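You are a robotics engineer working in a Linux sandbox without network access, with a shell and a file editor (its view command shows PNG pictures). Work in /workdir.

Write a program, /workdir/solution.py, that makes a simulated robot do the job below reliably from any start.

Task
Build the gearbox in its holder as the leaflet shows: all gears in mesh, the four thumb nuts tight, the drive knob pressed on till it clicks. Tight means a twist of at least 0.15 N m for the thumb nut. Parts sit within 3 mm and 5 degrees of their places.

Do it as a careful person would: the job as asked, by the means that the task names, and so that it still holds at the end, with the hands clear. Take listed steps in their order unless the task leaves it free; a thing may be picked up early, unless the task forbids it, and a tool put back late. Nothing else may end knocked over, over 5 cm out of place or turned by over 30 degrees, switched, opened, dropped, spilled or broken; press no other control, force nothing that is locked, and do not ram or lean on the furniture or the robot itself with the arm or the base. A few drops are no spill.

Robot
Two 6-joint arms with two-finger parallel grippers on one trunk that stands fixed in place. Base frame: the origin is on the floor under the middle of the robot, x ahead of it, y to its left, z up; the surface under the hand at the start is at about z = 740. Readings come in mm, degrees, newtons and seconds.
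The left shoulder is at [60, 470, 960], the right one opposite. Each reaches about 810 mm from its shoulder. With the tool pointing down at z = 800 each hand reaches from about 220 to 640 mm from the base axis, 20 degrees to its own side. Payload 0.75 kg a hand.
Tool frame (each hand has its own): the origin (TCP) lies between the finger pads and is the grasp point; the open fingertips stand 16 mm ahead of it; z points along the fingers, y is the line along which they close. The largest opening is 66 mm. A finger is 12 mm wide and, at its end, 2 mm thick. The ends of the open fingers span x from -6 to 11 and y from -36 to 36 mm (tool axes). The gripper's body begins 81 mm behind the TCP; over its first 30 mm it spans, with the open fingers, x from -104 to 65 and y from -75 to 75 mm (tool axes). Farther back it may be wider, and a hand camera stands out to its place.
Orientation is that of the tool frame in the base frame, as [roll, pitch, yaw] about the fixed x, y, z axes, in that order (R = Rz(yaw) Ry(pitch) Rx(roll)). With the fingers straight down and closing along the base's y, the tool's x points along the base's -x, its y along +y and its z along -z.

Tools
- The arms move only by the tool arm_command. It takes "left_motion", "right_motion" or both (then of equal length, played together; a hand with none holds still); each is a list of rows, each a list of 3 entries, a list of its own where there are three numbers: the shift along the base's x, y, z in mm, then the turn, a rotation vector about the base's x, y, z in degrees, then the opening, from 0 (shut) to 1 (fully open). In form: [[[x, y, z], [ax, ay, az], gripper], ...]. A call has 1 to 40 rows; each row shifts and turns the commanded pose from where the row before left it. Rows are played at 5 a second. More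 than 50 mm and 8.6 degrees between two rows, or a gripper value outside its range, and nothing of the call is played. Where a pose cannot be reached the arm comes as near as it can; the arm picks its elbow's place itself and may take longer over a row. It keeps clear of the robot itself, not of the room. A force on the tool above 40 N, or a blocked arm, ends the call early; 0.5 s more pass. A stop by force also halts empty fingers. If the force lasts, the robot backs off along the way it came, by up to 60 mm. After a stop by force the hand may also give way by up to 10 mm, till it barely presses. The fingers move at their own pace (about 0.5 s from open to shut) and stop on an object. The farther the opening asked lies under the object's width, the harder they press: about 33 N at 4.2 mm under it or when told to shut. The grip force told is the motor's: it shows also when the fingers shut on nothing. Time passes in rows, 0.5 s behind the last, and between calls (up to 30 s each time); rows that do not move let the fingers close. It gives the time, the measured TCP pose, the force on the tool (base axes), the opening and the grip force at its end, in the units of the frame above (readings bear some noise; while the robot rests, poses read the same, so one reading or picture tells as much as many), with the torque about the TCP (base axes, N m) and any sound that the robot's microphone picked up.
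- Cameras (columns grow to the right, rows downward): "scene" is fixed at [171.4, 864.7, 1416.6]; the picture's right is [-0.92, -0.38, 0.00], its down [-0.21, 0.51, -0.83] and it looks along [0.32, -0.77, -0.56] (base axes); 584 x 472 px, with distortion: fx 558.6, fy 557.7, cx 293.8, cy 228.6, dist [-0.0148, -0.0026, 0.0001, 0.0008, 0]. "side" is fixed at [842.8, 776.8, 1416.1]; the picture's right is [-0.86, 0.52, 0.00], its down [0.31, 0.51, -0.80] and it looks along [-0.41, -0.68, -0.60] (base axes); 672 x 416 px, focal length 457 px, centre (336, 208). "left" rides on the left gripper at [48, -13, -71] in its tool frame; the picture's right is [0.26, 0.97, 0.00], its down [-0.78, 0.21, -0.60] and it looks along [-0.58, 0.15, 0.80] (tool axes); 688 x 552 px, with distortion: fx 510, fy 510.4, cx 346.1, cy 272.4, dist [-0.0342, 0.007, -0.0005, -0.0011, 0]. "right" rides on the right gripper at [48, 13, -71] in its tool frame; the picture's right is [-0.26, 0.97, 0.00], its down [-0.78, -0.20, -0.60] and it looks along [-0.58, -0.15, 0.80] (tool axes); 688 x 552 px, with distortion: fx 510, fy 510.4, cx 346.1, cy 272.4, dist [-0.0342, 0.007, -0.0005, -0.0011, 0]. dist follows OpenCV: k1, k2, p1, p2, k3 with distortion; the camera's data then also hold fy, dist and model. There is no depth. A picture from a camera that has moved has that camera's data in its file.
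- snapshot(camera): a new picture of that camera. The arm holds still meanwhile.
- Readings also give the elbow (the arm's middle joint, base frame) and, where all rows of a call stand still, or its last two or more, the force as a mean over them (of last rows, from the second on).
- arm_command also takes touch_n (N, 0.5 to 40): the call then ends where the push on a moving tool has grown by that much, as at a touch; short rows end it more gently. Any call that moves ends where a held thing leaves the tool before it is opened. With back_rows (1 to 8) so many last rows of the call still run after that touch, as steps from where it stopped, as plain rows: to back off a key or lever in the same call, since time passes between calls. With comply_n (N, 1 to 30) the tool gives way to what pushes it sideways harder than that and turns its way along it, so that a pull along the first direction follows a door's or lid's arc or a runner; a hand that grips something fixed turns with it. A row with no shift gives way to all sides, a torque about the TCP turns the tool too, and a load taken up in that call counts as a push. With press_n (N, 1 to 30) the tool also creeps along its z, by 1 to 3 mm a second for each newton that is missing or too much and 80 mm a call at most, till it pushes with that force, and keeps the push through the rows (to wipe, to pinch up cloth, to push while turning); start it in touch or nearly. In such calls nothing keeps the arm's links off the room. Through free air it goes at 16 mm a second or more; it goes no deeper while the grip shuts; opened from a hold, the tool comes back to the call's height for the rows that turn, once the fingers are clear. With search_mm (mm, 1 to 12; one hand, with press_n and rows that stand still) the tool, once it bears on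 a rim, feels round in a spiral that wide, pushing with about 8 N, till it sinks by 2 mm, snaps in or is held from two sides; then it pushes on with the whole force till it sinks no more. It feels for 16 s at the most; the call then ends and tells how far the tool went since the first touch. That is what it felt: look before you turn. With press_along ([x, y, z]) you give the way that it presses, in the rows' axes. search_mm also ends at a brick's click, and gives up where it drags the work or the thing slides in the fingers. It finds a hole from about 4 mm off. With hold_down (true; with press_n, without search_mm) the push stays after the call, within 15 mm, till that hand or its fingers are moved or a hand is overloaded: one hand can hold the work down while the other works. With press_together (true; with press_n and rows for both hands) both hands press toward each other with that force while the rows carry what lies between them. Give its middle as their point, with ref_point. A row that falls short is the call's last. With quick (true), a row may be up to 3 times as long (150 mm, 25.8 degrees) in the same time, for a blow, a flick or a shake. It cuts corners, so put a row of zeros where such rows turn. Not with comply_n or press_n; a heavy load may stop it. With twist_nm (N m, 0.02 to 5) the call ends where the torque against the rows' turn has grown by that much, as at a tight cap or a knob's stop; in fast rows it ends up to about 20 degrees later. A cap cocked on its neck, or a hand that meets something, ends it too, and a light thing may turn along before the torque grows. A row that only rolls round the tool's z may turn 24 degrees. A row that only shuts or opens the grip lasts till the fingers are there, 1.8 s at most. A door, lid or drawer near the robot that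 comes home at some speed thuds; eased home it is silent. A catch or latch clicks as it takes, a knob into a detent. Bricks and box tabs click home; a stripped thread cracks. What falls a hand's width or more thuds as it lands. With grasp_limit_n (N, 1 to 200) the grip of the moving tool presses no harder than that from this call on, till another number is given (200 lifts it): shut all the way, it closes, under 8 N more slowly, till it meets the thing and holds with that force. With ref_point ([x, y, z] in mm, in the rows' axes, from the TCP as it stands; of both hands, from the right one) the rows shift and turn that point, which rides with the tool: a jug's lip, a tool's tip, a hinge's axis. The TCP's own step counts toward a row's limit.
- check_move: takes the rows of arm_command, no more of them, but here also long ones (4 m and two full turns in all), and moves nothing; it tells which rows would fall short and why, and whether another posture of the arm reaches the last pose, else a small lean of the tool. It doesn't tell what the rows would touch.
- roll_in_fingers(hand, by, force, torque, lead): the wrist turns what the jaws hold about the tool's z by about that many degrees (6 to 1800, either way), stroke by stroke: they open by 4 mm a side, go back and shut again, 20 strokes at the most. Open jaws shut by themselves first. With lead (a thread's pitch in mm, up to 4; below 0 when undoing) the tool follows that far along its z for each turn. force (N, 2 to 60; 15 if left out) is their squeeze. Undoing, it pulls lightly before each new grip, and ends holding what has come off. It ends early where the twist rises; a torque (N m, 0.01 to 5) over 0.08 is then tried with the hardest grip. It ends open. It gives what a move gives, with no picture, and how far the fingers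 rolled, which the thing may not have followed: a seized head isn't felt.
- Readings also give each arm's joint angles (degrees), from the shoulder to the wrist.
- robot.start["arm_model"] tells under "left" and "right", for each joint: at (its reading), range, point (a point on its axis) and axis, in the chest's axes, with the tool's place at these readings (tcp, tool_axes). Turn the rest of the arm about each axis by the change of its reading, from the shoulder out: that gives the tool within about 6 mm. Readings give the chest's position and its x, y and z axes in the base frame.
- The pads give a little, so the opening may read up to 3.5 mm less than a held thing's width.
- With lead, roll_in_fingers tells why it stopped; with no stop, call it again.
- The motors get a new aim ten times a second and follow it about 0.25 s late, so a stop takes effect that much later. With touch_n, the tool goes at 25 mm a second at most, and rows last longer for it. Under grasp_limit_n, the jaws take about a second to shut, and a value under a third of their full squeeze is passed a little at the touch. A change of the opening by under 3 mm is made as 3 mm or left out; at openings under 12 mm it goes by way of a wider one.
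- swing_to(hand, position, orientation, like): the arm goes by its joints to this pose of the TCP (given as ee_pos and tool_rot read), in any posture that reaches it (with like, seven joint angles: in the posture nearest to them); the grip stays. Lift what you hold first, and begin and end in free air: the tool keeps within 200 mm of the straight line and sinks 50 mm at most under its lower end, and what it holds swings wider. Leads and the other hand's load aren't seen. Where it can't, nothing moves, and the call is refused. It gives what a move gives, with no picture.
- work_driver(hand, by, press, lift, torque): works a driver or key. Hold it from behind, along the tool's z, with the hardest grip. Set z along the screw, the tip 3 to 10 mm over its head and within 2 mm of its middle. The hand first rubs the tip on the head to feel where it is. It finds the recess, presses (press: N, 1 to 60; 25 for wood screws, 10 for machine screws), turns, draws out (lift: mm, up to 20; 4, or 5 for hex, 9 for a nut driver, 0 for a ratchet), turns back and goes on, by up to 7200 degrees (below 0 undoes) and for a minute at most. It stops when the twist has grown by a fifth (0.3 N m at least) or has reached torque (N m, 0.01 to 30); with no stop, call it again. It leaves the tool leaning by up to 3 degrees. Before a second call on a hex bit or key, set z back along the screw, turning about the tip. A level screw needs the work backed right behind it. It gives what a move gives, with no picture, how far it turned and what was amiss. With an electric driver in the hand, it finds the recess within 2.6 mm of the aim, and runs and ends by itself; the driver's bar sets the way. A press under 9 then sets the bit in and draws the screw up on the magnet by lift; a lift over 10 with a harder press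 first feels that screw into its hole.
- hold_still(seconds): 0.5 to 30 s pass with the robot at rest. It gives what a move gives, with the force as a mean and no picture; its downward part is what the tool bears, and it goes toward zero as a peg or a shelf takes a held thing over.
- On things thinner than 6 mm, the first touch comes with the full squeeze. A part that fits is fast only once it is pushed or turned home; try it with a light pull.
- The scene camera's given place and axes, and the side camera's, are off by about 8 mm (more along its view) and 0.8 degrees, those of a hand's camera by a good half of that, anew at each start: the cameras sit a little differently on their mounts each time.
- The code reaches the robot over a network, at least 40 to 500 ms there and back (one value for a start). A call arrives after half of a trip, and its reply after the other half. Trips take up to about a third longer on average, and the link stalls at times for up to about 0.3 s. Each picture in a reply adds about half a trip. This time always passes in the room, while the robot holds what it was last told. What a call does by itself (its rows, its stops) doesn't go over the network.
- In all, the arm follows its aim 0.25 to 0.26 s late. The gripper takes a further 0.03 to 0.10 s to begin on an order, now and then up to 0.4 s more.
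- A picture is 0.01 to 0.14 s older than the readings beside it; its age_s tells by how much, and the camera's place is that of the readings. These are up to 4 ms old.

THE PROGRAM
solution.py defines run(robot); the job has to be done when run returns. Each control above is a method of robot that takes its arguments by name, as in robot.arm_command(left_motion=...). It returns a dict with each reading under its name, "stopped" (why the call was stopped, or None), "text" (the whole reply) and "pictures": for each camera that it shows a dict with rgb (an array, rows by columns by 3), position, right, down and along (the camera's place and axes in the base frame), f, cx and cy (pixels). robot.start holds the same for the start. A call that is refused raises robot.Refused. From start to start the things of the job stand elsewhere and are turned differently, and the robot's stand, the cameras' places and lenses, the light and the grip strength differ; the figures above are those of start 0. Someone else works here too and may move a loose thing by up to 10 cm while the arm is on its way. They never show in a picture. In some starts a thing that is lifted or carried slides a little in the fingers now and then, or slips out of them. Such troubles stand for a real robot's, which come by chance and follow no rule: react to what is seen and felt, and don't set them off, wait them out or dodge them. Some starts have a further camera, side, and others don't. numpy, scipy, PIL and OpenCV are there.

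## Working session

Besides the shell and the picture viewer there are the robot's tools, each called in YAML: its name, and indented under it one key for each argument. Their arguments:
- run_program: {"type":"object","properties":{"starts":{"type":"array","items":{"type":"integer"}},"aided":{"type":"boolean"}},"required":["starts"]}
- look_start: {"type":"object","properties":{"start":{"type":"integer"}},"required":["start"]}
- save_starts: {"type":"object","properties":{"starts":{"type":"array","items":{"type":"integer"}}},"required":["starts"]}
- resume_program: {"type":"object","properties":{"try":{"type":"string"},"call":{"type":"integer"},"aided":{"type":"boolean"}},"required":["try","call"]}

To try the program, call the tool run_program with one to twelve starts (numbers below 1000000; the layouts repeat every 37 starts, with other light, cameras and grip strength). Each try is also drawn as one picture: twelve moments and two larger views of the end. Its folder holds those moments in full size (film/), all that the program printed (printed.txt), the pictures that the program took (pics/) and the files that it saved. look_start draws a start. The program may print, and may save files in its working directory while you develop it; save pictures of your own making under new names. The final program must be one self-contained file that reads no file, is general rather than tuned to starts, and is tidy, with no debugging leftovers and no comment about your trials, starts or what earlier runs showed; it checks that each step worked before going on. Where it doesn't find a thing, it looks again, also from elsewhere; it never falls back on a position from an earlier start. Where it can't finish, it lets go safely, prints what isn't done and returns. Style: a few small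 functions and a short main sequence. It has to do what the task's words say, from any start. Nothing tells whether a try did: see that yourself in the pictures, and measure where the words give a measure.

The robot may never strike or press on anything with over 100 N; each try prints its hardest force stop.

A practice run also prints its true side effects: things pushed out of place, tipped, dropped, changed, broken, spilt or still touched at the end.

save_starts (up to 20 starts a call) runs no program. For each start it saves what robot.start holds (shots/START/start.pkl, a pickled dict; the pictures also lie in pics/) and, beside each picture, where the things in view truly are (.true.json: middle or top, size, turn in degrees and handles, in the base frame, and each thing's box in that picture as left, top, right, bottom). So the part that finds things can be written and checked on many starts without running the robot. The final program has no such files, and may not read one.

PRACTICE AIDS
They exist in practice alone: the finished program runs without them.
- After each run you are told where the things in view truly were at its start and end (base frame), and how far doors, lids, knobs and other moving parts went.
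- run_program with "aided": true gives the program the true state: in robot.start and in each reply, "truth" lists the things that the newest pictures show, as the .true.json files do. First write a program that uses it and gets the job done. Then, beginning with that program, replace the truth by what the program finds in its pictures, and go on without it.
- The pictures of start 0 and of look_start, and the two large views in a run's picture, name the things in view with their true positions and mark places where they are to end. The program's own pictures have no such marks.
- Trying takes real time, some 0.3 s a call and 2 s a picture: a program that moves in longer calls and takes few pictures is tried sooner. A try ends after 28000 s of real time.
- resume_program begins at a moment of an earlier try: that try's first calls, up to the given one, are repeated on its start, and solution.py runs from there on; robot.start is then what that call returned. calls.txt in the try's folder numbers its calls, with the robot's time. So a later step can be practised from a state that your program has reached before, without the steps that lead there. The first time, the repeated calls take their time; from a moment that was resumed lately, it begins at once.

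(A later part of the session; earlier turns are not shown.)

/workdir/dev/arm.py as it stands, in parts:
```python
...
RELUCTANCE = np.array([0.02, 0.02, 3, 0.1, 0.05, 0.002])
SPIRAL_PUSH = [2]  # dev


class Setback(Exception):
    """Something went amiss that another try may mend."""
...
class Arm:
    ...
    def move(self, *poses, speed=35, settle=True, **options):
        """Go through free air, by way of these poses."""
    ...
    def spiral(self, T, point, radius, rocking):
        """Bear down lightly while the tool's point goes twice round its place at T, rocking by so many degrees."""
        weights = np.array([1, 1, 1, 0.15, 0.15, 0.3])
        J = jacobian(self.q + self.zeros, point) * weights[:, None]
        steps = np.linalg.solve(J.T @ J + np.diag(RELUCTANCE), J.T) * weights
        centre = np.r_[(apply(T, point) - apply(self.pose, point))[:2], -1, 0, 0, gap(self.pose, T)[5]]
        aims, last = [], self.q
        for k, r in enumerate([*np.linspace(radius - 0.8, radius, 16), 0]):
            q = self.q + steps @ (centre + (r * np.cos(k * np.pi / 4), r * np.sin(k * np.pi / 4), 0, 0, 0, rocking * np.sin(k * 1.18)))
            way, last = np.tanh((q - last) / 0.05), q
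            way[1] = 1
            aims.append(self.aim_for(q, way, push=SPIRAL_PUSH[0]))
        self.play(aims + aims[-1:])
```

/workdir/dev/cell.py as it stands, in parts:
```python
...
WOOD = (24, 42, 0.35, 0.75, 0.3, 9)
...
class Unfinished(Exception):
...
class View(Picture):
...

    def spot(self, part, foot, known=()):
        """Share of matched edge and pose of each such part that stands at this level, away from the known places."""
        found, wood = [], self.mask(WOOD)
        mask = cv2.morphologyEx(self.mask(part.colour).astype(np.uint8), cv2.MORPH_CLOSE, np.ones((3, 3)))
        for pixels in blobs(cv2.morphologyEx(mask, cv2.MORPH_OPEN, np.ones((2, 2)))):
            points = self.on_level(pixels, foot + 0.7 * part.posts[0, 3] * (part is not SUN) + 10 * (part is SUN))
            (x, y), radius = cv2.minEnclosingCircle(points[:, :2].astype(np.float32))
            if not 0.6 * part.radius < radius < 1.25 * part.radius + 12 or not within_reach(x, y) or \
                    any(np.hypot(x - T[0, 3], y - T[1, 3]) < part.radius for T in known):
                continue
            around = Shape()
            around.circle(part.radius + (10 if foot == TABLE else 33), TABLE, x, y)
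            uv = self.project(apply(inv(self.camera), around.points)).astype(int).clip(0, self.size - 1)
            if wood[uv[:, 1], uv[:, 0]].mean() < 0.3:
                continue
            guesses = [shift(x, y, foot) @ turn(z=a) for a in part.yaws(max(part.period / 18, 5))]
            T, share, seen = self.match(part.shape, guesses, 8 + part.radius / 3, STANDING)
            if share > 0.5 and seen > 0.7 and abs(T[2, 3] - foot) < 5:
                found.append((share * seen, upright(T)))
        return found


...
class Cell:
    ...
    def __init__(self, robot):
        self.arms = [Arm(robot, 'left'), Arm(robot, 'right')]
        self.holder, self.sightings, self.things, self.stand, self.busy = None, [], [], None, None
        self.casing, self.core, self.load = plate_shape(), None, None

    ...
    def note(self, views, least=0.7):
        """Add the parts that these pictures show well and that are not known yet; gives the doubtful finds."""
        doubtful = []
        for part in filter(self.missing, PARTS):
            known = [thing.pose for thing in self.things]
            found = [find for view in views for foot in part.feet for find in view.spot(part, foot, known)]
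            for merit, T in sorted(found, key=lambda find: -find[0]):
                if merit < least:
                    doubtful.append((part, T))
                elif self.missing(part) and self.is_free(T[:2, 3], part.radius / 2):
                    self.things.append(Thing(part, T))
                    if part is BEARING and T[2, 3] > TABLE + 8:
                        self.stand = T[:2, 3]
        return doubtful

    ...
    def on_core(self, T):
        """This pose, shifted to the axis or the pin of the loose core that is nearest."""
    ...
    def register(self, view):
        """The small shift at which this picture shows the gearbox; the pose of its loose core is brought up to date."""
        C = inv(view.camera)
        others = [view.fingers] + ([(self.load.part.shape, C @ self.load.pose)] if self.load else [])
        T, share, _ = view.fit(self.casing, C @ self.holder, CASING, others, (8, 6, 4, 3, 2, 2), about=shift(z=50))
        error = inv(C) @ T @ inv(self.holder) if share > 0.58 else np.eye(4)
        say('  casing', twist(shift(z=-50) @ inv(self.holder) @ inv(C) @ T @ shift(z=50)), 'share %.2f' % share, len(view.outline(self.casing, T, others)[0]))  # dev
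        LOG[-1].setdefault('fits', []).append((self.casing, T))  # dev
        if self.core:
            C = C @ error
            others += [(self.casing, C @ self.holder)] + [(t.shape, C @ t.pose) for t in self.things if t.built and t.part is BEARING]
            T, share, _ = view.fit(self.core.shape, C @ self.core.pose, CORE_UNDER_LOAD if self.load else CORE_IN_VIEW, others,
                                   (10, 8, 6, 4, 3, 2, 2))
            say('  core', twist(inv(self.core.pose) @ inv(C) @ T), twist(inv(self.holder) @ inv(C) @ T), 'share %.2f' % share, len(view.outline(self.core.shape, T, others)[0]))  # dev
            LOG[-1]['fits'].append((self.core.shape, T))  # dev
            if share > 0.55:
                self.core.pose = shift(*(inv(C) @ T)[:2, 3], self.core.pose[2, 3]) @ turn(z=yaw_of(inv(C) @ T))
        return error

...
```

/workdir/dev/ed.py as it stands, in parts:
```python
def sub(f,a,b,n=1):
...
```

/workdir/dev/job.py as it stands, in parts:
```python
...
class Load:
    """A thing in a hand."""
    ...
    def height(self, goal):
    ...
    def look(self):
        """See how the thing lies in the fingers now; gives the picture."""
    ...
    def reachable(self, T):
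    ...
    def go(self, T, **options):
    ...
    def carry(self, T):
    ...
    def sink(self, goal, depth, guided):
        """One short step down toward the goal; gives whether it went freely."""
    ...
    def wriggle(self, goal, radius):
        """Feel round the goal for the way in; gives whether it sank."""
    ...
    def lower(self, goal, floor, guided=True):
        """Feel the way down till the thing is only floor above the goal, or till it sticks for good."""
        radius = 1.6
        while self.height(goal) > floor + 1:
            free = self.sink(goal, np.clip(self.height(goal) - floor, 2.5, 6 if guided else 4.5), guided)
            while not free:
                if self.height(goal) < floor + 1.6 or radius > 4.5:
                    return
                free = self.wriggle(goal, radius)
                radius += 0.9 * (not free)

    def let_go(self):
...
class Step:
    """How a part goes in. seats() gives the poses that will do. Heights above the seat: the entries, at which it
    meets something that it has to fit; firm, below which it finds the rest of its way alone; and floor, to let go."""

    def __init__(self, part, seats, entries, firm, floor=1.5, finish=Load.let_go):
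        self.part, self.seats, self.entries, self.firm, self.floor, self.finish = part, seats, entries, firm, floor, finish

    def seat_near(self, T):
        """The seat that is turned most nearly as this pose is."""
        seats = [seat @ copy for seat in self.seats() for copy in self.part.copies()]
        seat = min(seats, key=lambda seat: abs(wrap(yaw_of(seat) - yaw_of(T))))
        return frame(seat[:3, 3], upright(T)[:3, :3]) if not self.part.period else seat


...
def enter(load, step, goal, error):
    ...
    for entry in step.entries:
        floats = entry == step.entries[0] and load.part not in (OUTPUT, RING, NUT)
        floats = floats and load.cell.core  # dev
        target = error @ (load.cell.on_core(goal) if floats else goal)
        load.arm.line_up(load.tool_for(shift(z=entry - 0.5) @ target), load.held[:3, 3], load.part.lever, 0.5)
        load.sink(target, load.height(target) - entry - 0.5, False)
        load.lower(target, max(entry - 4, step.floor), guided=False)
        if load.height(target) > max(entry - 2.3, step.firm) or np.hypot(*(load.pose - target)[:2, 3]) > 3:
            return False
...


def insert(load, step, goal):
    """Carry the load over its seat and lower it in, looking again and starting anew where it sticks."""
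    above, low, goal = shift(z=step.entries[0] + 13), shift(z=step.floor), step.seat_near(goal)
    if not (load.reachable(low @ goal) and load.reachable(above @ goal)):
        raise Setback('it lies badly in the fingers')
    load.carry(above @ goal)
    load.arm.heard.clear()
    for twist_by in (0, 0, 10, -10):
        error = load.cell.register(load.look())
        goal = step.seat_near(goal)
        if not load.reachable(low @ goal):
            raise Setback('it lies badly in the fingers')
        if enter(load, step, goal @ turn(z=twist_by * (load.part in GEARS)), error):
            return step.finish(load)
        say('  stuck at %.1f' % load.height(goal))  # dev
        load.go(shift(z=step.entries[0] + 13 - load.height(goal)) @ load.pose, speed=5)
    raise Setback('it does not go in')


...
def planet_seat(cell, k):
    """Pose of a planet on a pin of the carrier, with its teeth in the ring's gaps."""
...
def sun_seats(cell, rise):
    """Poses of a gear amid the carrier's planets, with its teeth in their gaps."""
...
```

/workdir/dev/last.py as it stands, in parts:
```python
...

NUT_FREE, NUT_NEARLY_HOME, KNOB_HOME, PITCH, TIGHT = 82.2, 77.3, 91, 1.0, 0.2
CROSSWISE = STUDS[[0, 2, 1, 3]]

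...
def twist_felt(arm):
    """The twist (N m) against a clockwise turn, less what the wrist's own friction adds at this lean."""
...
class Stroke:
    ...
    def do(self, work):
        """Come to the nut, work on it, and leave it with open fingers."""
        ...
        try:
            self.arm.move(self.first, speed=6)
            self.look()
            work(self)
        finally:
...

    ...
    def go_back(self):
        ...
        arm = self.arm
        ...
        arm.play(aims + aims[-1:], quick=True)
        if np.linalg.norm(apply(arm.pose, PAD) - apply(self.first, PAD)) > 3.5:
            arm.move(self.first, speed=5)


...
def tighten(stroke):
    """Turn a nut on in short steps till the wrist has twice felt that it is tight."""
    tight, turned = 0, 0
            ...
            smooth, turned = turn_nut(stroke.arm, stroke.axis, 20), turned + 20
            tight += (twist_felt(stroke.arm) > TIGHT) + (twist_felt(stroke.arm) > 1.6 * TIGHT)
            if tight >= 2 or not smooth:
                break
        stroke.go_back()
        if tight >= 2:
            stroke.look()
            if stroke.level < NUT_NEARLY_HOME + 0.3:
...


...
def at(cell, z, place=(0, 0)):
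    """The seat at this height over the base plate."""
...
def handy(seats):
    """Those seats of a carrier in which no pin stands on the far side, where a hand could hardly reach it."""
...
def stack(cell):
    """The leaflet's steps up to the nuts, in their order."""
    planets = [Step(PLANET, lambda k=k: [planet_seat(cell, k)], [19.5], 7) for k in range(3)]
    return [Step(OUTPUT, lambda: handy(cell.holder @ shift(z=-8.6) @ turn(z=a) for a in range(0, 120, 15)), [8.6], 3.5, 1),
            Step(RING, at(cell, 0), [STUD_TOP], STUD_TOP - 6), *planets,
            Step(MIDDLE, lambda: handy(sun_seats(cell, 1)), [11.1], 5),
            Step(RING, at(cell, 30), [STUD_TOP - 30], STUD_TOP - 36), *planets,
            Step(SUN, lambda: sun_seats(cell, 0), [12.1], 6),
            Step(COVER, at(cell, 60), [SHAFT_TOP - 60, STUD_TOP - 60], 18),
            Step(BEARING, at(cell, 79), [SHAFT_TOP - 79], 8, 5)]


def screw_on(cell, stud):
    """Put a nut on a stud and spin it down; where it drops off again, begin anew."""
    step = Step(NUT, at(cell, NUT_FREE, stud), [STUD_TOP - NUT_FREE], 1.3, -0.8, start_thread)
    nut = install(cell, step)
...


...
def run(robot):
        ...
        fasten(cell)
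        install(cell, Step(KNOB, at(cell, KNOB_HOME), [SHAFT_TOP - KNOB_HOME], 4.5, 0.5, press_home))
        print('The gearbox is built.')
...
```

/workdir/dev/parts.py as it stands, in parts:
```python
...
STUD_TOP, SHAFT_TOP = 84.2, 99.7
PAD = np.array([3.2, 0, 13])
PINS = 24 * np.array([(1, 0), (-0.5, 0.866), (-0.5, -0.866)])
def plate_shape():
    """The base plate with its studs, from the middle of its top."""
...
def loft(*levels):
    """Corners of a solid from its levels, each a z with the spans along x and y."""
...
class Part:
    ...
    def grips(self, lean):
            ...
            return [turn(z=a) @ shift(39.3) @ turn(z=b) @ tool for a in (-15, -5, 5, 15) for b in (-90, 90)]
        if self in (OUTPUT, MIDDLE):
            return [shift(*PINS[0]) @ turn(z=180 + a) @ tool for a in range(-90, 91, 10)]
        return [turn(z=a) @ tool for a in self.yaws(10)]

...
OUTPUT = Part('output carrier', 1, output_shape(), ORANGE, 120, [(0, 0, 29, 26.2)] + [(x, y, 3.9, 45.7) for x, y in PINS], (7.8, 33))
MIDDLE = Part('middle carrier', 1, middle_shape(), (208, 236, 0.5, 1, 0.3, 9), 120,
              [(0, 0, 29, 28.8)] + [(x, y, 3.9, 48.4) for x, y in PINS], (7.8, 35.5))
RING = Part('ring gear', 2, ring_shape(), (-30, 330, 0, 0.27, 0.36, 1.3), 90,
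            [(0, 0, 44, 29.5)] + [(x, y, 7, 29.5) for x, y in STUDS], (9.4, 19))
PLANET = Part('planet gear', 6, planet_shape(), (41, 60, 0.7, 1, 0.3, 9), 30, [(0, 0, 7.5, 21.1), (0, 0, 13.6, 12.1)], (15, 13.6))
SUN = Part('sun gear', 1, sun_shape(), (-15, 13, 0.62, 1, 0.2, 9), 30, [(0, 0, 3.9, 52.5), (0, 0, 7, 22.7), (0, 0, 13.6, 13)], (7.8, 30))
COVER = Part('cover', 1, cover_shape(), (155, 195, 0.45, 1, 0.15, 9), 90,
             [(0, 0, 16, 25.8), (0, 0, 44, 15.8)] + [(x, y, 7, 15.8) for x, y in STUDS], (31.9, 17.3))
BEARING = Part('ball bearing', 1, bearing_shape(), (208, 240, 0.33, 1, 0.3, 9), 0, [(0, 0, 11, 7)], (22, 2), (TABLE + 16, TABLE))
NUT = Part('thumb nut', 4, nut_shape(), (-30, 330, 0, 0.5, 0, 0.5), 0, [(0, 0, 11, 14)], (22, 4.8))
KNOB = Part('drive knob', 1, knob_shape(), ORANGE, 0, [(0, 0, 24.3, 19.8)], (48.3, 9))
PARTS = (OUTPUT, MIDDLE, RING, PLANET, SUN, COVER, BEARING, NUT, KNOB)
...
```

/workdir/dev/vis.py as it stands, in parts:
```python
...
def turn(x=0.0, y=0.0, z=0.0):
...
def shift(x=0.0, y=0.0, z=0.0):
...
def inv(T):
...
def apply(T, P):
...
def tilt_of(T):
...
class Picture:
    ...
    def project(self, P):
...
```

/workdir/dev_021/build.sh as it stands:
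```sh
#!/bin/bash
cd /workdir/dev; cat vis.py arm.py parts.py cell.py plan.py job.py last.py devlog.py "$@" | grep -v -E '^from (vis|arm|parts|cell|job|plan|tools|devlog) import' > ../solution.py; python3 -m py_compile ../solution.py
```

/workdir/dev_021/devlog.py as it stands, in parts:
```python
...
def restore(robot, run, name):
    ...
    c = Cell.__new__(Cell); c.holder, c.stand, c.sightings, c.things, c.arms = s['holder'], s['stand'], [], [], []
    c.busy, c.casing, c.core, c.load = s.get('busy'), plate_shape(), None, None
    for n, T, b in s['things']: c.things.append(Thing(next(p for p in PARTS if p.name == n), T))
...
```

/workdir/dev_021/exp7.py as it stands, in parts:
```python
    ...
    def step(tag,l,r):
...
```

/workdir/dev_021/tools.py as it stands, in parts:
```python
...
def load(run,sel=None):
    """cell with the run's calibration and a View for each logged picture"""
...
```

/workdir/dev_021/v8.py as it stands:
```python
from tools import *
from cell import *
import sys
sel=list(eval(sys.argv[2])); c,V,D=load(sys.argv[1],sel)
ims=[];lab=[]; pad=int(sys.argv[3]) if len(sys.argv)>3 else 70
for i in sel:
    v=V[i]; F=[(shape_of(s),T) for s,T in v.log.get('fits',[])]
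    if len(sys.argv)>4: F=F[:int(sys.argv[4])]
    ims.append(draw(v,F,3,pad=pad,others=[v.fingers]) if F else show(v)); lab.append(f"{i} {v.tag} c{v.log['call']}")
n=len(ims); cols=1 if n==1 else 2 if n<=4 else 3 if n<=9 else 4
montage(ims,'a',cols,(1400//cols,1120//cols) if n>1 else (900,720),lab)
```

```bash
cd /workdir/dev; cat > t4.py <<'EOF'
from tools import *
from cell import *
import sys
for run in sys.argv[1:]:
    c,_,D=load(run,[]); A={a.name:a for a in c.arms}; out=[]
    for i,l in enumerate(D['log']):
        if l['tag']=='held' and len(l['fits'][0][0]['points'])==len(MIDDLE.shape.points):
            H=inv(A[l['cam']].mount@l['fits'][0][1]); p=apply(H,PAD); y=H[:3,1]
            out.append('%d:a%.0f,lean%.0f'%(i,np.degrees(np.arccos(abs(y[:2]@p[:2])/np.hypot(*p[:2]))),180-tilt_of(H)))
    print(run,' '.join(out))
EOF
python3 t4.py 023_start2 023_start7 023_start14; python3 v8.py 023_start2 "[71,72,73,75]" 120 3; cd ..; python3 dev/t3.py 'middle.*spirals [3-9]' 023_start14 | cut -c1-600
```

```text
023_start2 69:a70,lean0 70:a70,lean0 71:a63,lean9 72:a82,lean36 74:a71,lean1 75:a70,lean1 76:a70,lean19 77:a69,lean18 78:a67,lean25 79:a67,lean25 80:a67,lean25 81:a68,lean25 82:a62,lean47
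023_start7 68:a4,lean8 69:a4,lean8 70:a4,lean8 71:a3,lean8 72:a2,lean7 73:a3,lean8 74:a1,lean8 75:a1,lean8 76:a2,lean7 77:a2,lean7 78:a2,lean7 79:a2,lean7 80:a2,lean7 81:a2,lean7
023_start14 67:a31,lean8 68:a30,lean8 69:a21,lean2 70:a21,lean2 71:a19,lean1 72:a8,lean2 74:a1,lean15 75:a1,lean15 76:a1,lean14 77:a1,lean14 78:a1,lean14 79:a0,lean14 80:a0,lean14 81:a1,lean14 82:a1,lean15
start14 middle carrier push 4 [0.35 0.2 ] 5 OK spirals 5 h 1.4 dt 39 lean 8 | core  0.05 0.18 -9.25 -0.01 -0.03 -109.16 share 0.85 122
    si5.4(0.4,0.5,h12.5|-0)F2 si4.5(0.6,0.5,h11.2|-0)F4 si4.1(0.7,0.5,h11.2|-0)F5 sp1.6(0.3,-0.3,h10.1|-0)F2 si3.0(0.3,-0.3,h10.1|0)F5 sp1.6(-0.0,0.0,h8.7|-0)F4 si2.5(0.0,0.1,h8.7|0)F6 si6.0g(1.0,-0.0,h7.9|0)F12 sp1.6(-0.3,-0.1,h7.7|0)F4 sp2.5(-0.8,-0.8,h3.7|0)F5 si2.5g(-0.6,-0.7,h3.4|0)F8 sp2.5(-0.0,-0.6,h1.3|0)F3
   next  in hand [-0.42 -0.08 0.61 -0.45 -6.13 9.04] share 0.78 7 width 6.5
start14 middle carrier push 4 [0.56 0.59] 2 OK spirals 6 h 2.3 dt 46 lean 1 | core  -0.03 -0.05 -8.31 0.01 -0.06 -110.55 share 0.91 137
    si8.6(3.8,0.5,h19.1|-1)F8 si4.5(3.8,0.6,h19.1|-1)F7 sp1.6(-0.8,-0.8,h11.9|0)F2 si4.5(-1.6,-1.0,h10.2|0)F3 si3.1(-1.4,-1.0,h10.0|0)F8 sp1.6(0.4,-0.7,h8.2|0)F10 si2.5(0.2,-0.7,h8.3|0)F5 si6.0g(0.6,-1.3,h7.1|0)F14 sp1.6(-0.2,-0.1,h6.0|0)F4 si4.5g(0.5,-0.9,h5.5|0)F13 sp1.6(-0.6,-0.2,h4.9|0)F7 sp2.5(0.8,-0.6,h4.3|0)F3 sp3.4(0.9,-1.3,h2.0|-0)F3
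   next  in hand [-1.56 0.59 0.54 0.47 -0.09 7.41] share 0.47 15 width 6.5
```

View /workdir/pics/a.png

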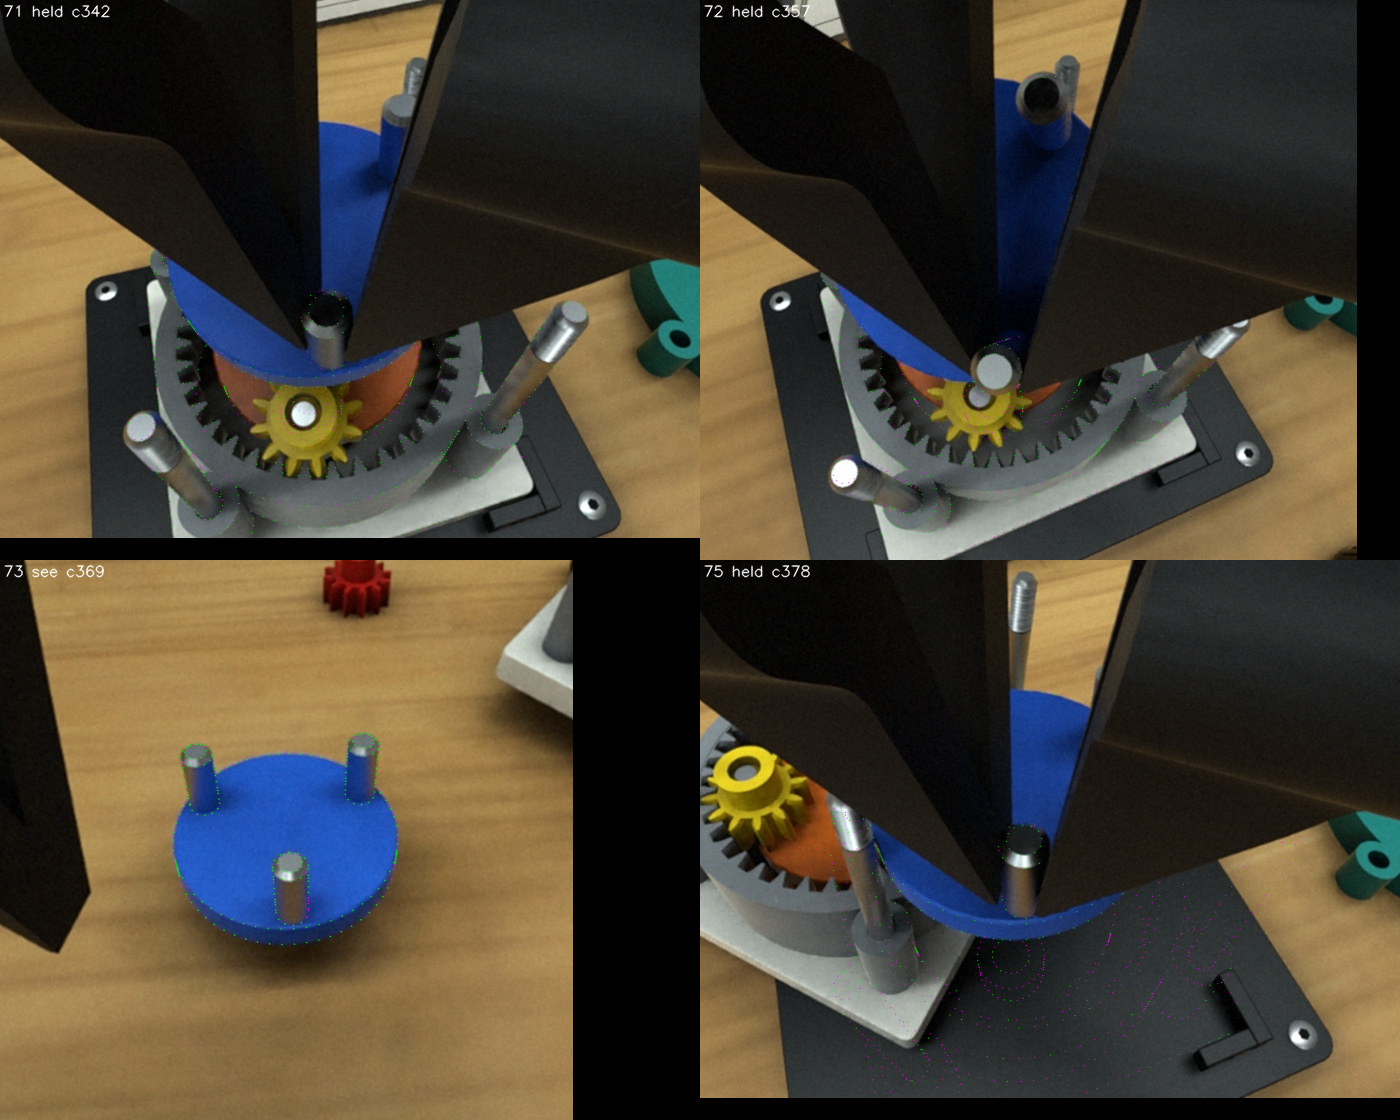

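```bash
cd /workdir/dev; cat j1.py; python3 j1.py 023_start2 356 364 | cut -c1-260; grep -n -A8 'setback 1' ../runs/023_start2/printed.txt | cut -c1-400
```

```text
import sys,pickle,numpy as np
np.set_printoptions(suppress=True,precision=1,linewidth=200)
L=pickle.load(open(f'/workdir/runs/{sys.argv[1]}/log.pkl','rb'))
for c,k,kw,r in L['trace']:
    if int(sys.argv[2])<=c<=int(sys.argv[3]):
        h=kw.get('hand') or ('left' if 'left_motion' in kw else 'right')
        print(c,k[:5],h[0],len(kw.get(h+'_motion',[])),r['time'],np.array(r[h+'_joint angles'])[[0,1,3,4,5,6]],r[h+'_ee_pos'],r[h+'_contact_force'],r[h+'_moment'],r[h+'_width'],r[h+'_grip_force'],r['stopped'] or '')
356 arm_c l 8 681.2 [37.  44.1 62.7  4.4 81.4 -0.7] [458.2, 150.3, 850.1] [-1.6, 1.1, -4.8] [-0.13, -0.13, 0.02] 6.3 33.1 
358 arm_c l 7 684.4 [ 35.8  69.3  22.2   6.4 121.8   9.9] [447.6, 166.5, 836.1] [-11.9, 7.3, 2.2] [-0.15, -0.19, 0.01] 5.9 33.5 
359 arm_c l 4 686.2 [ 35.8  66.9  22.5   6.8 124.9  10.1] [443.3, 169.2, 862.7] [11.9, -9.2, -2.7] [-0.38, -0.37, -0.02] 6.3 32.2 
360 arm_c l 12 689.1 [24.6 38.2 88.7 -0.8 85.2  5.7] [393.7, 320.0, 809.5] [5.5, 0.0, 2.8] [-0.51, -0.98, 0.17] 6.3 32.9 stopped in row 11 (left hand): the force on the tool passed its limit at 50 N (the readings are from after the stop); the commanded pose is
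361 swing l 0 690.4 [24.6 38.2 88.7 -0.7 85.3  5.7] [393.2, 319.9, 809.7] [1.5, 0.5, -0.1] [-0.24, -0.43, -0.01] 6.3 32.9 
362 arm_c l 5 692.1 [24.5 28.6 84.6 -0.7 99.3  4.9] [392.5, 321.1, 908.3] [-1.5, 0.3, -6.0] [-0.07, -0.14, 0.02] 6.3 32.6 
363 arm_c l 9 694.6 [21.1 47.7 75.5  0.3 92.6  0.2] [429.4, 326.2, 791.9] [1.8, -1.2, 2.8] [0.07, 0.18, 0.0] 6.3 33.4 
364 arm_c l 4 696.2 [20.8 48.8 75.   0.3 92.   0.2] [431.2, 327.6, 784.3] [-8.5, 2.9, 1.9] [0.06, 0.19, 0.02] 6.3 33.4 
434:== setback 1: call 358 t 684 cpu 53 real 1219
435-  !! 360 ['stops so far: 1, the hardest at 50 N', 'stopped in row 11 (left hand): the force on the tool passed its limit at 50 N (the readings are from after the stop); the commanded pose is now the measured one'] ['stops so far', 'pictures']
436-Trying again: the left arm stopped in row 11 (left hand): the force on the tool passed its limit at 50 N (the readings are from after the stop); the commanded pose is now the measured one
437-  !! 361 ['stops so far: 1, the hardest at 50 N'] ['stops so far', 'pictures']
438-  !! 362 ['stops so far: 1, the hardest at 50 N'] ['stops so far', 'pictures']
439-  !! 363 ['stops so far: 1, the hardest at 50 N'] ['stops so far', 'pictures']
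440-   move [ 0.39 -0.28 -0.32  0.16 -0.07 -0.01] [-0.  1.  1. -1. -1. -0.] [ 0.83 -2.12  3.61] F 2.8
441-  !! 364 ['stops so far: 1, the hardest at 50 N'] ['stops so far', 'pictures']
442-   sink 6.0 [-0.83  2.    1.68  0.59  0.37  0.14] F 1.9 g
```

```bash
cd /workdir; grep -B14 -A6 'do not close' runs/023_start36/printed.txt | sed -E 's/  +/ /g' | cut -c1-170; grep -B5 -A3 'Trying' runs/023_start36/printed.txt | sed -E 's/  +/ /g' | cut -c1-170; grep -E -A14 'missing' runs/023_start16/printed.txt | grep -v move | cut -c1-200;  grep -B1 'survey' runs/023_start16/printed.txt; grep closer runs/023_start*/printed.txt; grep -B8 -A5 'not in the f' runs/023_start31/printed.txt | sed -E 's/  +/ /g' | cut -c1-170
```

```text
 sink 7.5 [-0.27 -0.55 2.13 -0.24 0.14 0.15] F 0.3 
 sink 2.9 [ 0.08 -0.37 -0.09 -0.25 0.11 0.34] F 1.8 
 turned 160 [ 0.38 0.21 0.6 -0.14 0.08 0.19] z 89.7 w 20.5 33.0 [-13.8, 8.6, 1.1] [-0.17 -0.24 0.09] felt 0.03 t 398.3
 move [ 0.17 -0.03 0.06 -0.37 0.06 0.16] [-1. 0. -1. 1. 1. -1.] [-0.43 -0.35 -0.04] F -3.3
 [pic 55 call 215 t 406]
 see thumb nut [-0.01 0.13 -0.43 -0.12 0.01 -3.12] share 0.87 seen 1.00
 casing [-0.92 0.2 -0.09 0.02 -0.07 0.01] share 0.71 835
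== thumb nut 1: call 215 t 406 cpu 40 real 580
 strokes left merit -9.4 0 220
 move [-0.08 -0.46 1.16 0. -0.6 0.04] [ 1. 1. -1. 0. 1. -1.] [ 0.17 -1.2 -1.31] F -0.3
 move [ 0.09 -0.28 -0.54 0.06 0.41 -0.17] [-0. 0. 1. 0. -1. 0.] [ 0.04 -1.48 -9.36] F 2.5
 [pic 56 call 218 t 415]
 see thumb nut [-0.14 0.44 -1.79 0.3 0.09 -6.55] share 0.83 seen 1.00
 nut at 80.41 [ -0.04 -1.3 -11.1 0.9 0.33 -0.16]
thumb nut: the fingers do not close on it
 move [-0.05 0.23 0.26 0.04 -0.06 0.07] [-1. -1. 1. 0. -1. 1.] [-0.95 0.28 -3.48] F 0.9
 [pic 57 call 223 t 426]
 see thumb nut [ 0.18 0.01 -0.51 0.1 0.02 4.49] share 0.86 seen 1.00
 casing [-0.99 0.14 -0.22 0. -0.06 -0.05] share 0.72 831
 strokes left merit -9.4 0 220
 move [ 0.02 0.18 -0.04 -0.13 0.15 -0.06] [ 1. 1. -1. -0. 1. -1.] [-0.06 -0.68 -1.6 ] F -2.7
 turned 20 [-0.8 0.79 0.54 -0.2 -0.02 -0.52] z 91.5 w 20.5 33.3 [-11.3, 8.9, 4.4] [-0.01 -0.21 0.29] felt 0.18 t 928.6
 turned 20 [-0.39 -0.15 0.24 -0.26 0.04 -0.63] z 91.6 w 20.7 33.5 [-11.1, 6.6, 2.9] [ 0.03 -0.21 0.36] felt 0.26 t 930.0
 turned 20 [ 0.03 -0.01 -0.02 -0.37 0.2 -0.07] z 91.8 w 20.2 33.3 [7.9, -9.3, -1.3] [0.31 0.01 0.26] felt 0.15 t 936.6
 turned 20 [-3.62 0.34 -2.32 -0.31 -0.37 0.09] z 96.0 w 0.0 25.6 [-6.9, 5.9, 2.3] [ 0.01 -0.05 0.03] felt -0.08 t 938.0
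 !! 472 ['stopped in row 1 (left hand): the held thing left the tool; the commanded pose is now the measured one'] ['pictures']
Trying again: the left arm stopped in row 1 (left hand): the held thing left the tool; the commanded pose is now the measured one
 move [ 0.1 -0.06 0.32 -0.28 -0.09 0.35] [-1. 1. -1. 1. 1. -1.] [-1.66 -1.07 -0.86] F 1.8
 move [ 0.02 -0.02 -0.06 -0.37 0.15 0.22] [ 0. 1. 1. 1. -1. -1.] [-0.34 -0.06 0.23] F 2.5
 [pic 72 call 478 t 948]
missing 17
  [pic 43 call 104 t 184]
  [pic 44 call 106 t 186]
  [pic 45 call 108 t 189]
  [pic 46 call 110 t 191]
  [pic 47 call 112 t 194]
  [pic 48 call 114 t 196]
  [pic 49 call 116 t 198]
('out', [398, 216]) ('mid', [643, 245]) ('rin', [597, 413]) ('rin', [475, 340]) ('pla', [344, -147]) ('pla', [316, 228]) ('pla', [526, 267]) ('pla', [398, -48]) ('pla', [323, -296]) ('pla', [600, -262]) ('sun', [366, 88]) ('cov', [583, -60]) ('bal', [390, -244]) ('thu', [449, -92]) ('thu', [641, 88]) ('thu', [328, 37]) ('dri', [494, -368]) ('thu', [502, 187])
== survey: call 210 t 336 cpu 31 real 462
runs/023_start16/printed.txt:  closer thumb nut [600.13 465.35 740.08]
runs/023_start16/printed.txt:  closer thumb nut [532.89 -44.46 739.92]
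runs/023_start16/printed.txt:  closer thumb nut [440.79 299.53 740.05]
runs/023_start16/printed.txt:  closer thumb nut [607.63 361.57 740.08]
runs/023_start16/printed.txt:  closer thumb nut [592.74  -8.95 739.93]
runs/023_start16/printed.txt:  closer thumb nut [805.15 744.79 740.06]
runs/023_start3/printed.txt:  closer output carrier [529.09 218.51 740.31]
runs/023_start7/printed.txt:  closer output carrier [299.9  288.44 739.96]
 [pic 40 call 93 t 189]
 see planet gear [-0.23 -0.39 0.06 -0. -0.01 -0.68] share 0.86 seen 1.00
 grip left merit -24.1 lean 40 swing 17 [654.44 55.4 739.86]
 move [-0.09 -0.63 0.97 0.03 -0.68 -0.2 ] [ 1. 1. -0. 1. -1. -1.] [0.78 1.5 2.1 ] F 3.0
 move [-0.03 -0.12 0.25 -0.29 0.25 0.11] [-0. 1. 0. 0. -1. -1.] [-1.81 0.18 0.21] F 3.1
 line [-1.27 -0.78] [0.02 0.36 0.03] h 8.0 F 3.1
 line [0.36 0.21] [-0.22 -0.2 0.07] h 6.1 F -1.2
 at pick [-1.88 -0.3 -1.33 -0.01 -0.16 0.02] F 4.2
planet gear: it is not in the fingers
== setback 1: call 99 t 203 cpu 28 real 291
 move [-0.26 -0.01 0.59 -0.12 -0.42 -0.08] [ 0. 1. 1. 0. -1. -0.] [-2.64 1.32 -2.15] F 3.1
 [pic 41 call 102 t 208]
 move [ 0.05 0.06 0.4 -0.18 -0.55 0.4 ] [ 1. 1. 1. 0. -1. -0.] [-0.7 -0.28 -2.22] F 2.6
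 [pic 42 call 105 t 215]
```

```bash
cd /workdir/dev; cat ed.py; cat > e1.py <<'EOF'
from ed import sub
sub('arm.py', "SPIRAL_PUSH = [2]  # dev\n", "")
sub('arm.py', "push=SPIRAL_PUSH[0]", "push=1.5")
sub('parts.py', """        if self in (OUTPUT, MIDDLE):
            return [shift(*PINS[0]) @ turn(z=180 + a) @ tool for a in range(-90, 91, 10)]
""", """        if self is OUTPUT:
            return [shift(*PINS[0]) @ turn(z=a) @ tool for a in range(90, 271, 10)]
        if self is MIDDLE:  # closing along the radius, so that a push on its gear cannot tip it in the fingers
            return [shift(*PINS[0]) @ turn(z=a + b) @ tool for a in (90, 270) for b in (-10, 0, 10)]
""")
sub('job.py', """        radius = 1.6
        while self.height(goal) > floor + 1:
            free = self.sink(goal, np.clip(self.height(goal) - floor, 2.5, 6 if guided else 4.5), guided)
            while not free:
                if self.height(goal) < floor + 1.6 or radius > 4.5:
                    return
                free = self.wriggle(goal, radius)
                radius += 0.9 * (not free)
""", """        radii = [2.8, 2.2, 1.6]
        while self.height(goal) > floor + 1:
            free = self.sink(goal, np.clip(self.height(goal) - floor, 2.5, 6 if self.height(goal) > 25 else 4.5), guided)
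            while not free:
                if self.height(goal) < floor + 1.6 or not radii:
                    return
                free = self.wriggle(goal, radii.pop())
""")
sub('job.py', '''    """How a part goes in. seats() gives the poses that will do. Heights above the seat: the entries, at which it
    meets something that it has to fit; firm, below which it finds the rest of its way alone; and floor, to let go."""

    def __init__(self, part, seats, entries, firm, floor=1.5, finish=Load.let_go):
        self.part, self.seats, self.entries, self.firm, self.floor, self.finish = part, seats, entries, firm, floor, finish
''', '''    """How a part goes in. seats() gives the poses that will do. Heights above the seat: the entries, at which it has
    to fit the loose core and then the fixed casing; firm, below which it may be let go; and floor, where it is."""

    def __init__(self, part, seats, core=(), casing=(), firm=0.0, floor=1.5, finish=Load.let_go):
        self.part, self.seats, self.core, self.entries = part, seats, core, (*core, *casing)
        self.firm, self.floor, self.finish = firm, floor, finish
''')
sub('job.py', """        floats = entry == step.entries[0] and load.part not in (OUTPUT, RING, NUT)
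        floats = floats and load.cell.core  # dev
        target = error @ (load.cell.on_core(goal) if floats else goal)
""", """        target = error @ (load.cell.on_core(goal) if entry in step.core else goal)
""")
sub('job.py', "np.hypot(*(load.pose - target)[:2, 3]) > 3:", "np.hypot(*(load.pose - target)[:2, 3]) > 6:")
sub('job.py', """    above, low, goal = shift(z=step.entries[0] + 13), shift(z=step.floor), step.seat_near(goal)
    if not (load.reachable(low @ goal) and load.reachable(above @ goal)):
        raise Setback('it lies badly in the fingers')
    load.carry(above @ goal)
    load.arm.heard.clear()
    for twist_by in (0, 0, 10, -10):
        error = load.cell.register(load.look())
        goal = step.seat_near(goal)
        if not load.reachable(low @ goal):
            raise Setback('it lies badly in the fingers')
        if enter""", """    def seat():
        T = step.seat_near(goal)
        if not all(load.reachable(shift(z=z) @ T) for z in (step.floor, above)):
            raise Setback('it lies badly in the fingers')
        return T

    above = step.entries[0] + 13
    load.carry(shift(z=above) @ seat())
    load.arm.heard.clear()
    for twist_by in (0, 0, 8, -8, 0):
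        error = load.cell.register(load.look())
        goal = seat()
        if enter""")
sub('job.py', "load.go(shift(z=step.entries[0] + 13 - load.height(goal)) @ load.pose, speed=5)", "load.go(shift(z=above - load.height(goal)) @ load.pose, speed=5)")
sub('last.py', """    planets = [Step(PLANET, lambda k=k: [planet_seat(cell, k)], [19.5], 7) for k in range(3)]
    return [Step(OUTPUT, lambda: handy(cell.holder @ shift(z=-8.6) @ turn(z=a) for a in range(0, 120, 15)), [8.6], 3.5, 1),
            Step(RING, at(cell, 0), [STUD_TOP], STUD_TOP - 6), *planets,
            Step(MIDDLE, lambda: handy(sun_seats(cell, 1)), [11.1], 5),
            Step(RING, at(cell, 30), [STUD_TOP - 30], STUD_TOP - 36), *planets,
            Step(SUN, lambda: sun_seats(cell, 0), [12.1], 6),
            Step(COVER, at(cell, 60), [SHAFT_TOP - 60, STUD_TOP - 60], 18),
            Step(BEARING, at(cell, 79), [SHAFT_TOP - 79], 8, 5)]
""", """    outputs = handy(cell.holder @ shift(z=-8.6) @ turn(z=a) for a in range(0, 120, 15))
    planets = [Step(PLANET, lambda k=k: [planet_seat(cell, k)], core=[19.5], firm=14.5) for k in range(3)]
    return [Step(OUTPUT, lambda: outputs, casing=[8.6], firm=3.5, floor=1),
            Step(RING, at(cell, 0), casing=[STUD_TOP], firm=STUD_TOP - 6), *planets,
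            Step(MIDDLE, lambda: handy(sun_seats(cell, 1)), core=[20.1, 11.1], firm=7),
            Step(RING, at(cell, 30), casing=[STUD_TOP - 30], firm=STUD_TOP - 36), *planets,
            Step(SUN, lambda: sun_seats(cell, 0), core=[21.1, 12.1], firm=8),
            Step(COVER, at(cell, 60), core=[SHAFT_TOP - 60], casing=[STUD_TOP - 60], firm=18),
            Step(BEARING, at(cell, 79), core=[SHAFT_TOP - 79], firm=12, floor=5)]
""")
sub('last.py', "Step(NUT, at(cell, NUT_FREE, stud), [STUD_TOP - NUT_FREE], 1.3, -0.8, start_thread)", "Step(NUT, at(cell, NUT_FREE, stud), casing=[STUD_TOP - NUT_FREE], firm=1.3, floor=-0.8, finish=start_thread)")
sub('last.py', "Step(KNOB, at(cell, KNOB_HOME), [SHAFT_TOP - KNOB_HOME], 4.5, 0.5, press_home)", "Step(KNOB, at(cell, KNOB_HOME), core=[SHAFT_TOP - KNOB_HOME], firm=4.5, floor=0.5, finish=press_home)")
sub('last.py', "PITCH, TIGHT = 82.2, 77.3, 91, 1.0, 0.2\n", "PITCH = 82.2, 77.3, 91, 1.0\nTIGHT = np.array([0.14, 0.2, 0.3])\n")
sub('last.py', """till the wrist has twice felt that it is tight.""", """till the wrist has felt again and again that it is tight.""")
sub('last.py', """            tight += (twist_felt(stroke.arm) > TIGHT) + (twist_felt(stroke.arm) > 1.6 * TIGHT)
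            if tight >= 2 or not smooth:""", """            tight += np.sum(twist_felt(stroke.arm) > TIGHT)
            if tight >= 5 or not smooth:""")
sub('last.py', "        if tight >= 2:\n", "        if tight >= 5:\n")
sub('last.py', """            self.arm.move(self.first, speed=6)
            self.look()
""", """            self.come()
            self.look()
""")
sub('last.py', """        if np.linalg.norm(apply(arm.pose, PAD) - apply(self.first, PAD)) > 3.5:
            arm.move(self.first, speed=5)
""", """        self.come()

    def come(self):
        for _ in range(3):
            if np.linalg.norm(apply(self.arm.pose, PAD) - apply(self.first, PAD)) > 3.5:
                self.arm.move(self.first, speed=6)
""")
# holder's dark base is left out of the masks
sub('cell.py', '''    def spot(self, part, foot, known=()):
        """Share of matched edge and pose of each such part that stands at this level, away from the known places."""
        found, wood = [], self.mask(WOOD)
        mask = cv2.morphologyEx(self.mask(part.colour).astype(np.uint8), cv2.MORPH_CLOSE, np.ones((3, 3)))
''', '''    def spot(self, part, foot, holder, known):
        """Share of matched edge and pose of each such part that stands at this level, away from the known places."""
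        found, wood = [], self.mask(WOOD)
        mask = cv2.morphologyEx(self.mask(part.colour).astype(np.uint8), cv2.MORPH_CLOSE, np.ones((3, 3)))
        if part is NUT:  # as dark as the holder's base
            base = apply(inv(self.camera) @ holder, loft((-15, -67, 67, -77, 77), (-10, -67, 67, -77, 77)))
            cv2.fillConvexPoly(mask, cv2.convexHull(self.project(base).astype(np.int32)), 0)
''')
sub('cell.py', "view.spot(part, foot, known)", "view.spot(part, foot, self.holder, known)")
sub('cell.py', """        error = inv(C) @ T @ inv(self.holder) if share > 0.58 else np.eye(4)
""", """        error = inv(C) @ T @ inv(self.holder) if share > 0.58 else np.eye(4)
        self.unseen = self.unseen + 1 if share < 0.35 else 0
        if self.unseen > 3:
            raise Unfinished('the gearbox no longer sits in its holder')
""")
sub('cell.py', "self.casing, self.core, self.load = plate_shape(), None, None", "self.casing, self.core, self.load, self.unseen = plate_shape(), None, None, 0")
sub('devlog.py', "c.busy, c.casing, c.core, c.load = s.get('busy'), plate_shape(), None, None", "c.busy, c.casing, c.core, c.load, c.unseen = s.get('busy'), plate_shape(), None, None, 0")
EOF
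python3 e1.py; cat q3.py; grep -c spiral ../runs/023_start{3,16,28,31,36,18}/printed.txt
```

```text
def sub(f,a,b,n=1):
    s=open(f).read(); assert s.count(a)==n,(f,a,s.count(a)); open(f,'w').write(s.replace(a,b))
from tools import *
from cell import *
from p2 import layout,N
import sys
for s in (1,2,3,5,6,7,14,27):
    run=f'021_start{s}'; c,V,D=load(run,range(18)); V=V[:18]
    st=pickle.loads(pickle.load(open(f'/workdir/runs/{run}/marks.pkl','rb'))['survey'])
    tr=[(n,T[:2,3]) for n,T,b in st['things']]+[('output carrier',np.array((299,286)))]*(s==7)
    best={}; false=[]
    for p in PARTS:
        for v in V:
            for foot in p.feet:
                for m,T in v.spot(p,foot):
                    k=[i for i,(n,x) in enumerate(tr) if n==p.name and np.linalg.norm(x-T[:2,3])<9]
                    if k: best[k[0]]=max(best.get(k[0],0),m)
                    else: false.append((p.name[:3],round(m,2),T[:2,3].round().tolist()))
    print(s,[(tr[i][0][:3],round(float(best.get(i,0)),2)) for i in range(len(tr)) if best.get(i,0)<.8],'FALSE',[(a,float(b),x) for a,b,x in false],flush=True)
../runs/023_start3/printed.txt:2
../runs/023_start16/printed.txt:1
../runs/023_start28/printed.txt:1
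../runs/023_start31/printed.txt:1
../runs/023_start36/printed.txt:2
../runs/023_start18/printed.txt:0
```

```bash
cd /workdir/dev; cat > q3.py <<'EOF'
from tools import *
from cell import *
import sys
for run in sys.argv[1:]:
    c,V,D=load(run,range(18)); V=V[:18]
    st=pickle.loads(pickle.load(open(f'/workdir/runs/{run}/marks.pkl','rb'))['survey'])
    tr=[(n,T[:2,3]) for n,T,b in st['things']]
    best={}; false=[]
    for p in PARTS:
        for v in V:
            for foot in p.feet:
                for m,T in v.spot(p,foot,c.holder,[]):
                    k=[i for i,(n,x) in enumerate(tr) if n==p.name and np.linalg.norm(x-T[:2,3])<9]
                    if k: best[k[0]]=max(best.get(k[0],0),m)
                    else: false.append((p.name[:3],round(m,2),T[:2,3].round().tolist()))
    print(run,[(tr[i][0][:3],round(float(best.get(i,0)),2)) for i in range(len(tr)) if best.get(i,0)<.8],'FALSE',[(a,float(b),x) for a,b,x in false],flush=True)
EOF
python3 q3.py 023_start{16,28,31,36,18,3} & python3 q3.py 023_start{1,2,5,6,7,14}; wait; cat sim.py | head -60
```

```text
023_start16 [('pla', 0.78), ('bal', 0.74)] FALSE [('thu', 0.52, [635.0, 805.0]), ('thu', 0.56, [801.0, 745.0]), ('thu', 0.52, [486.0, 302.0]), ('thu', 0.47, [549.0, 405.0]), ('thu', 0.49, [442.0, 372.0]), ('thu', 0.51, [455.0, 304.0]), ('thu', 0.52, [533.0, -44.0]), ('thu', 0.43, [441.0, 299.0])]
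023_start1 [('mid', 0.75), ('rin', 0.77), ('rin', 0.75)] FALSE [('thu', 0.52, [346.0, 488.0]), ('thu', 0.58, [835.0, 523.0]), ('thu', 0.53, [439.0, 475.0]), ('thu', 0.51, [561.0, 273.0]), ('thu', 0.63, [630.0, -130.0])]
023_start28 [('out', 0.76), ('mid', 0.74)] FALSE [('thu', 0.53, [841.0, 555.0]), ('thu', 0.53, [340.0, 375.0]), ('thu', 0.47, [211.0, -257.0]), ('thu', 0.55, [575.0, -188.0])]
023_start2 [('mid', 0.8)] FALSE []
023_start31 [('mid', 0.73)] FALSE [('thu', 0.5, [795.0, 746.0]), ('thu', 0.53, [491.0, 469.0]), ('thu', 0.62, [537.0, 415.0]), ('thu', 0.51, [536.0, 368.0]), ('thu', 0.42, [403.0, 504.0])]
023_start5 [('rin', 0.7), ('bal', 0.73)] FALSE [('thu', 0.58, [501.0, -105.0]), ('thu', 0.58, [487.0, 167.0])]
023_start6 [] FALSE [('thu', 0.55, [610.0, 339.0]), ('thu', 0.64, [405.0, 294.0]), ('thu', 0.54, [414.0, 296.0]), ('thu', 0.55, [540.0, -118.0]), ('thu', 0.62, [554.0, -101.0]), ('thu', 0.55, [594.0, -326.0])]
023_start36 [('out', 0.74), ('sun', 0.77)] FALSE [('thu', 0.56, [478.0, 511.0])]
023_start18 [] FALSE [('thu', 0.59, [846.0, 555.0]), ('thu', 0.49, [548.0, 336.0]), ('thu', 0.51, [280.0, 432.0]), ('thu', 0.51, [277.0, 401.0]), ('thu', 0.45, [354.0, 390.0]), ('thu', 0.51, [350.0, 371.0])]
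023_start7 [('out', 0.68)] FALSE [('thu', 0.55, [293.0, 434.0]), ('thu', 0.43, [449.0, 534.0]), ('thu', 0.57, [483.0, 203.0]), ('thu', 0.56, [521.0, 229.0])]
023_start3 [('sun', 0.76), ('out', 0.77)] FALSE [('thu', 0.51, [780.0, 682.0]), ('thu', 0.53, [862.0, 545.0]), ('thu', 0.54, [300.0, 368.0]), ('thu', 0.55, [655.0, -304.0]), ('thu', 0.52, [675.0, -202.0]), ('dri', 0.53, [527.0, 218.0]), ('dri', 0.48, [538.0, 220.0])]
023_start14 [('out', 0.76)] FALSE [('thu', 0.56, [798.0, 734.0]), ('thu', 0.55, [473.0, 274.0]), ('thu', 0.53, [314.0, 443.0]), ('thu', 0.52, [529.0, -86.0]), ('thu', 0.52, [534.0, -80.0]), ('thu', 0.53, [523.0, -148.0]), ('thu', 0.5, [592.0, -163.0])]
# symbolic run of the planner on every layout
import sys
exec(open('../solution.py').read())
class Rb: start=pickle.load(open('/workdir/shots/0/start.pkl','rb'))
N={p.name:p for p in PARTS}; N['gearbox cover']=COVER
LAY=pickle.load(open('/workdir/dev/layouts.pkl','rb'))
FOURTH={0:(377,314),1:(635,108),2:(356,158),3:(583,30),4:(460,110),5:(502,-270),6:(381,59),7:(349,216),8:(341,254),9:(364,-133),10:(673,196),11:(438,148),12:(418,-43),13:(323,-125),14:(391,277),15:(402,94),16:(449,-91),17:(354,-167),18:(330,-264),19:(395,274),20:(298,-40),21:(385,-162),22:(510,-250),23:(482,-78),24:(406,-52),25:(350,-262),26:(397,-19),27:(321,-70),28:(301,-54),29:(360,117),30:(521,125),31:(422,100),32:(482,-126),33:(315,-97),34:(379,111),35:(400,-239),36:(438,-28)}
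def make(s,seed=None):
    T,H,K,_=LAY[s]; c=Cell(Rb)
    if seed is not None:
        rng=np.random.default_rng(seed*100+s)
        for a in c.arms: a.set_errors(rng.normal(size=17)*ERROR_SPREAD*np.r_[.3,.3,.5,.7,.9,.5,np.zeros(11)])
    for t in T:
        p=N[t['name']]; c.things.append(Thing(p,shift(*t['centre'][:2],TABLE+16*(p is BEARING))@turn(z=t['yaw'])))
        if p is BEARING: c.stand=np.array(t['centre'][:2])
    c.things+=[Thing(KNOB,shift(*np.mean(K,0),TABLE)),Thing(NUT,shift(*FOURTH[s],TABLE))]
    P=np.array([(*t.pose[:2,3],t.part.radius) for t in c.things])
    if s==24: h=(480,300)
    elif H: h=np.round((H[-1]-(30,0))/50)*50+(30,0)
    else: h=max(((x,y) for x in (430,480,530) for y in range(-50,151,50)),key=lambda p:(np.maximum(np.abs(P[:,:2]-p)-(65,75),0).max(1)-P[:,2]).min())
    c.holder=shift(*h,PLATE)
    return c
def info(arm,pick):
    pass
    q=arm.joints_for(pick); return 'lean %.0f q2 %.0f q4 %.0f q5 %.0f'%(180-tilt_of(pick),q[1],q[3],q[4])
def do(c,step,out):
    for _ in range(4):
        arm,thing,goals,direct=next_pick(c,step)
        merit,pick,goal=choose_grip(c,arm,thing,goals)
        place=goal@inv(thing.pose)@pick; q=np.array([arm.joints_for(U) for U in (pick,place)])
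        if merit<-13 or not direct or q[:,4].min()<22: out.append(f'{thing.part.name[:3]}{"" if direct else "->"}({thing.pose[0,3]:.0f},{thing.pose[1,3]:.0f}) {merit:.0f} {"CORNER " if thing.part in SMALL and np.hypot(*apply(inv(thing.pose)@pick,PAD)[:2])>5 else ""}{arm.name[0]} {info(arm,pick)}/{q[1,4]:.0f}')
        thing.pose=upright(goal)
        if direct:
            seat=step.seat_near(goal); thing.pose=seat.copy(); thing.built=True; take_in(c,thing,seat); return thing
    raise Unfinished('loop')
if __name__=='__main__':
  for s in eval(sys.argv[1]):
    c=make(s,int(sys.argv[2]) if len(sys.argv)>2 else None); out=[]; t0=time.time()
    try:
        if 'clear_behind' in globals():
            def shift_aside(cell,thing,arm,goals):
                m,pick,goal=choose_grip(cell,arm,thing,goals); out.append(f'EARLY {thing.part.name[:3]}({thing.pose[0,3]:.0f},{thing.pose[1,3]:.0f}) {m:.0f} {arm.name[0]} {info(arm,pick)}'); thing.pose=upright(goal)
            clear_behind(c)
        for step in stack(c): do(c,step,out)
        for stud in CROSSWISE:
            n=do(c,Step(NUT,at(c,NUT_FREE,stud),[2],1.3,-.8),out); n.pose[2,3]=PLATE+77
        do(c,Step(KNOB,at(c,91),[8.7],4.5,.5),out)
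    except Unfinished as e: out.append('FAIL '+str(e)+str([t.pose[:2,3] for t in c.things if not t.built and t.part.name in str(e)]))
    print(s,c.holder[:2,3],'%.0fs'%(time.time()-t0),' | '.join(out),flush=True)
```

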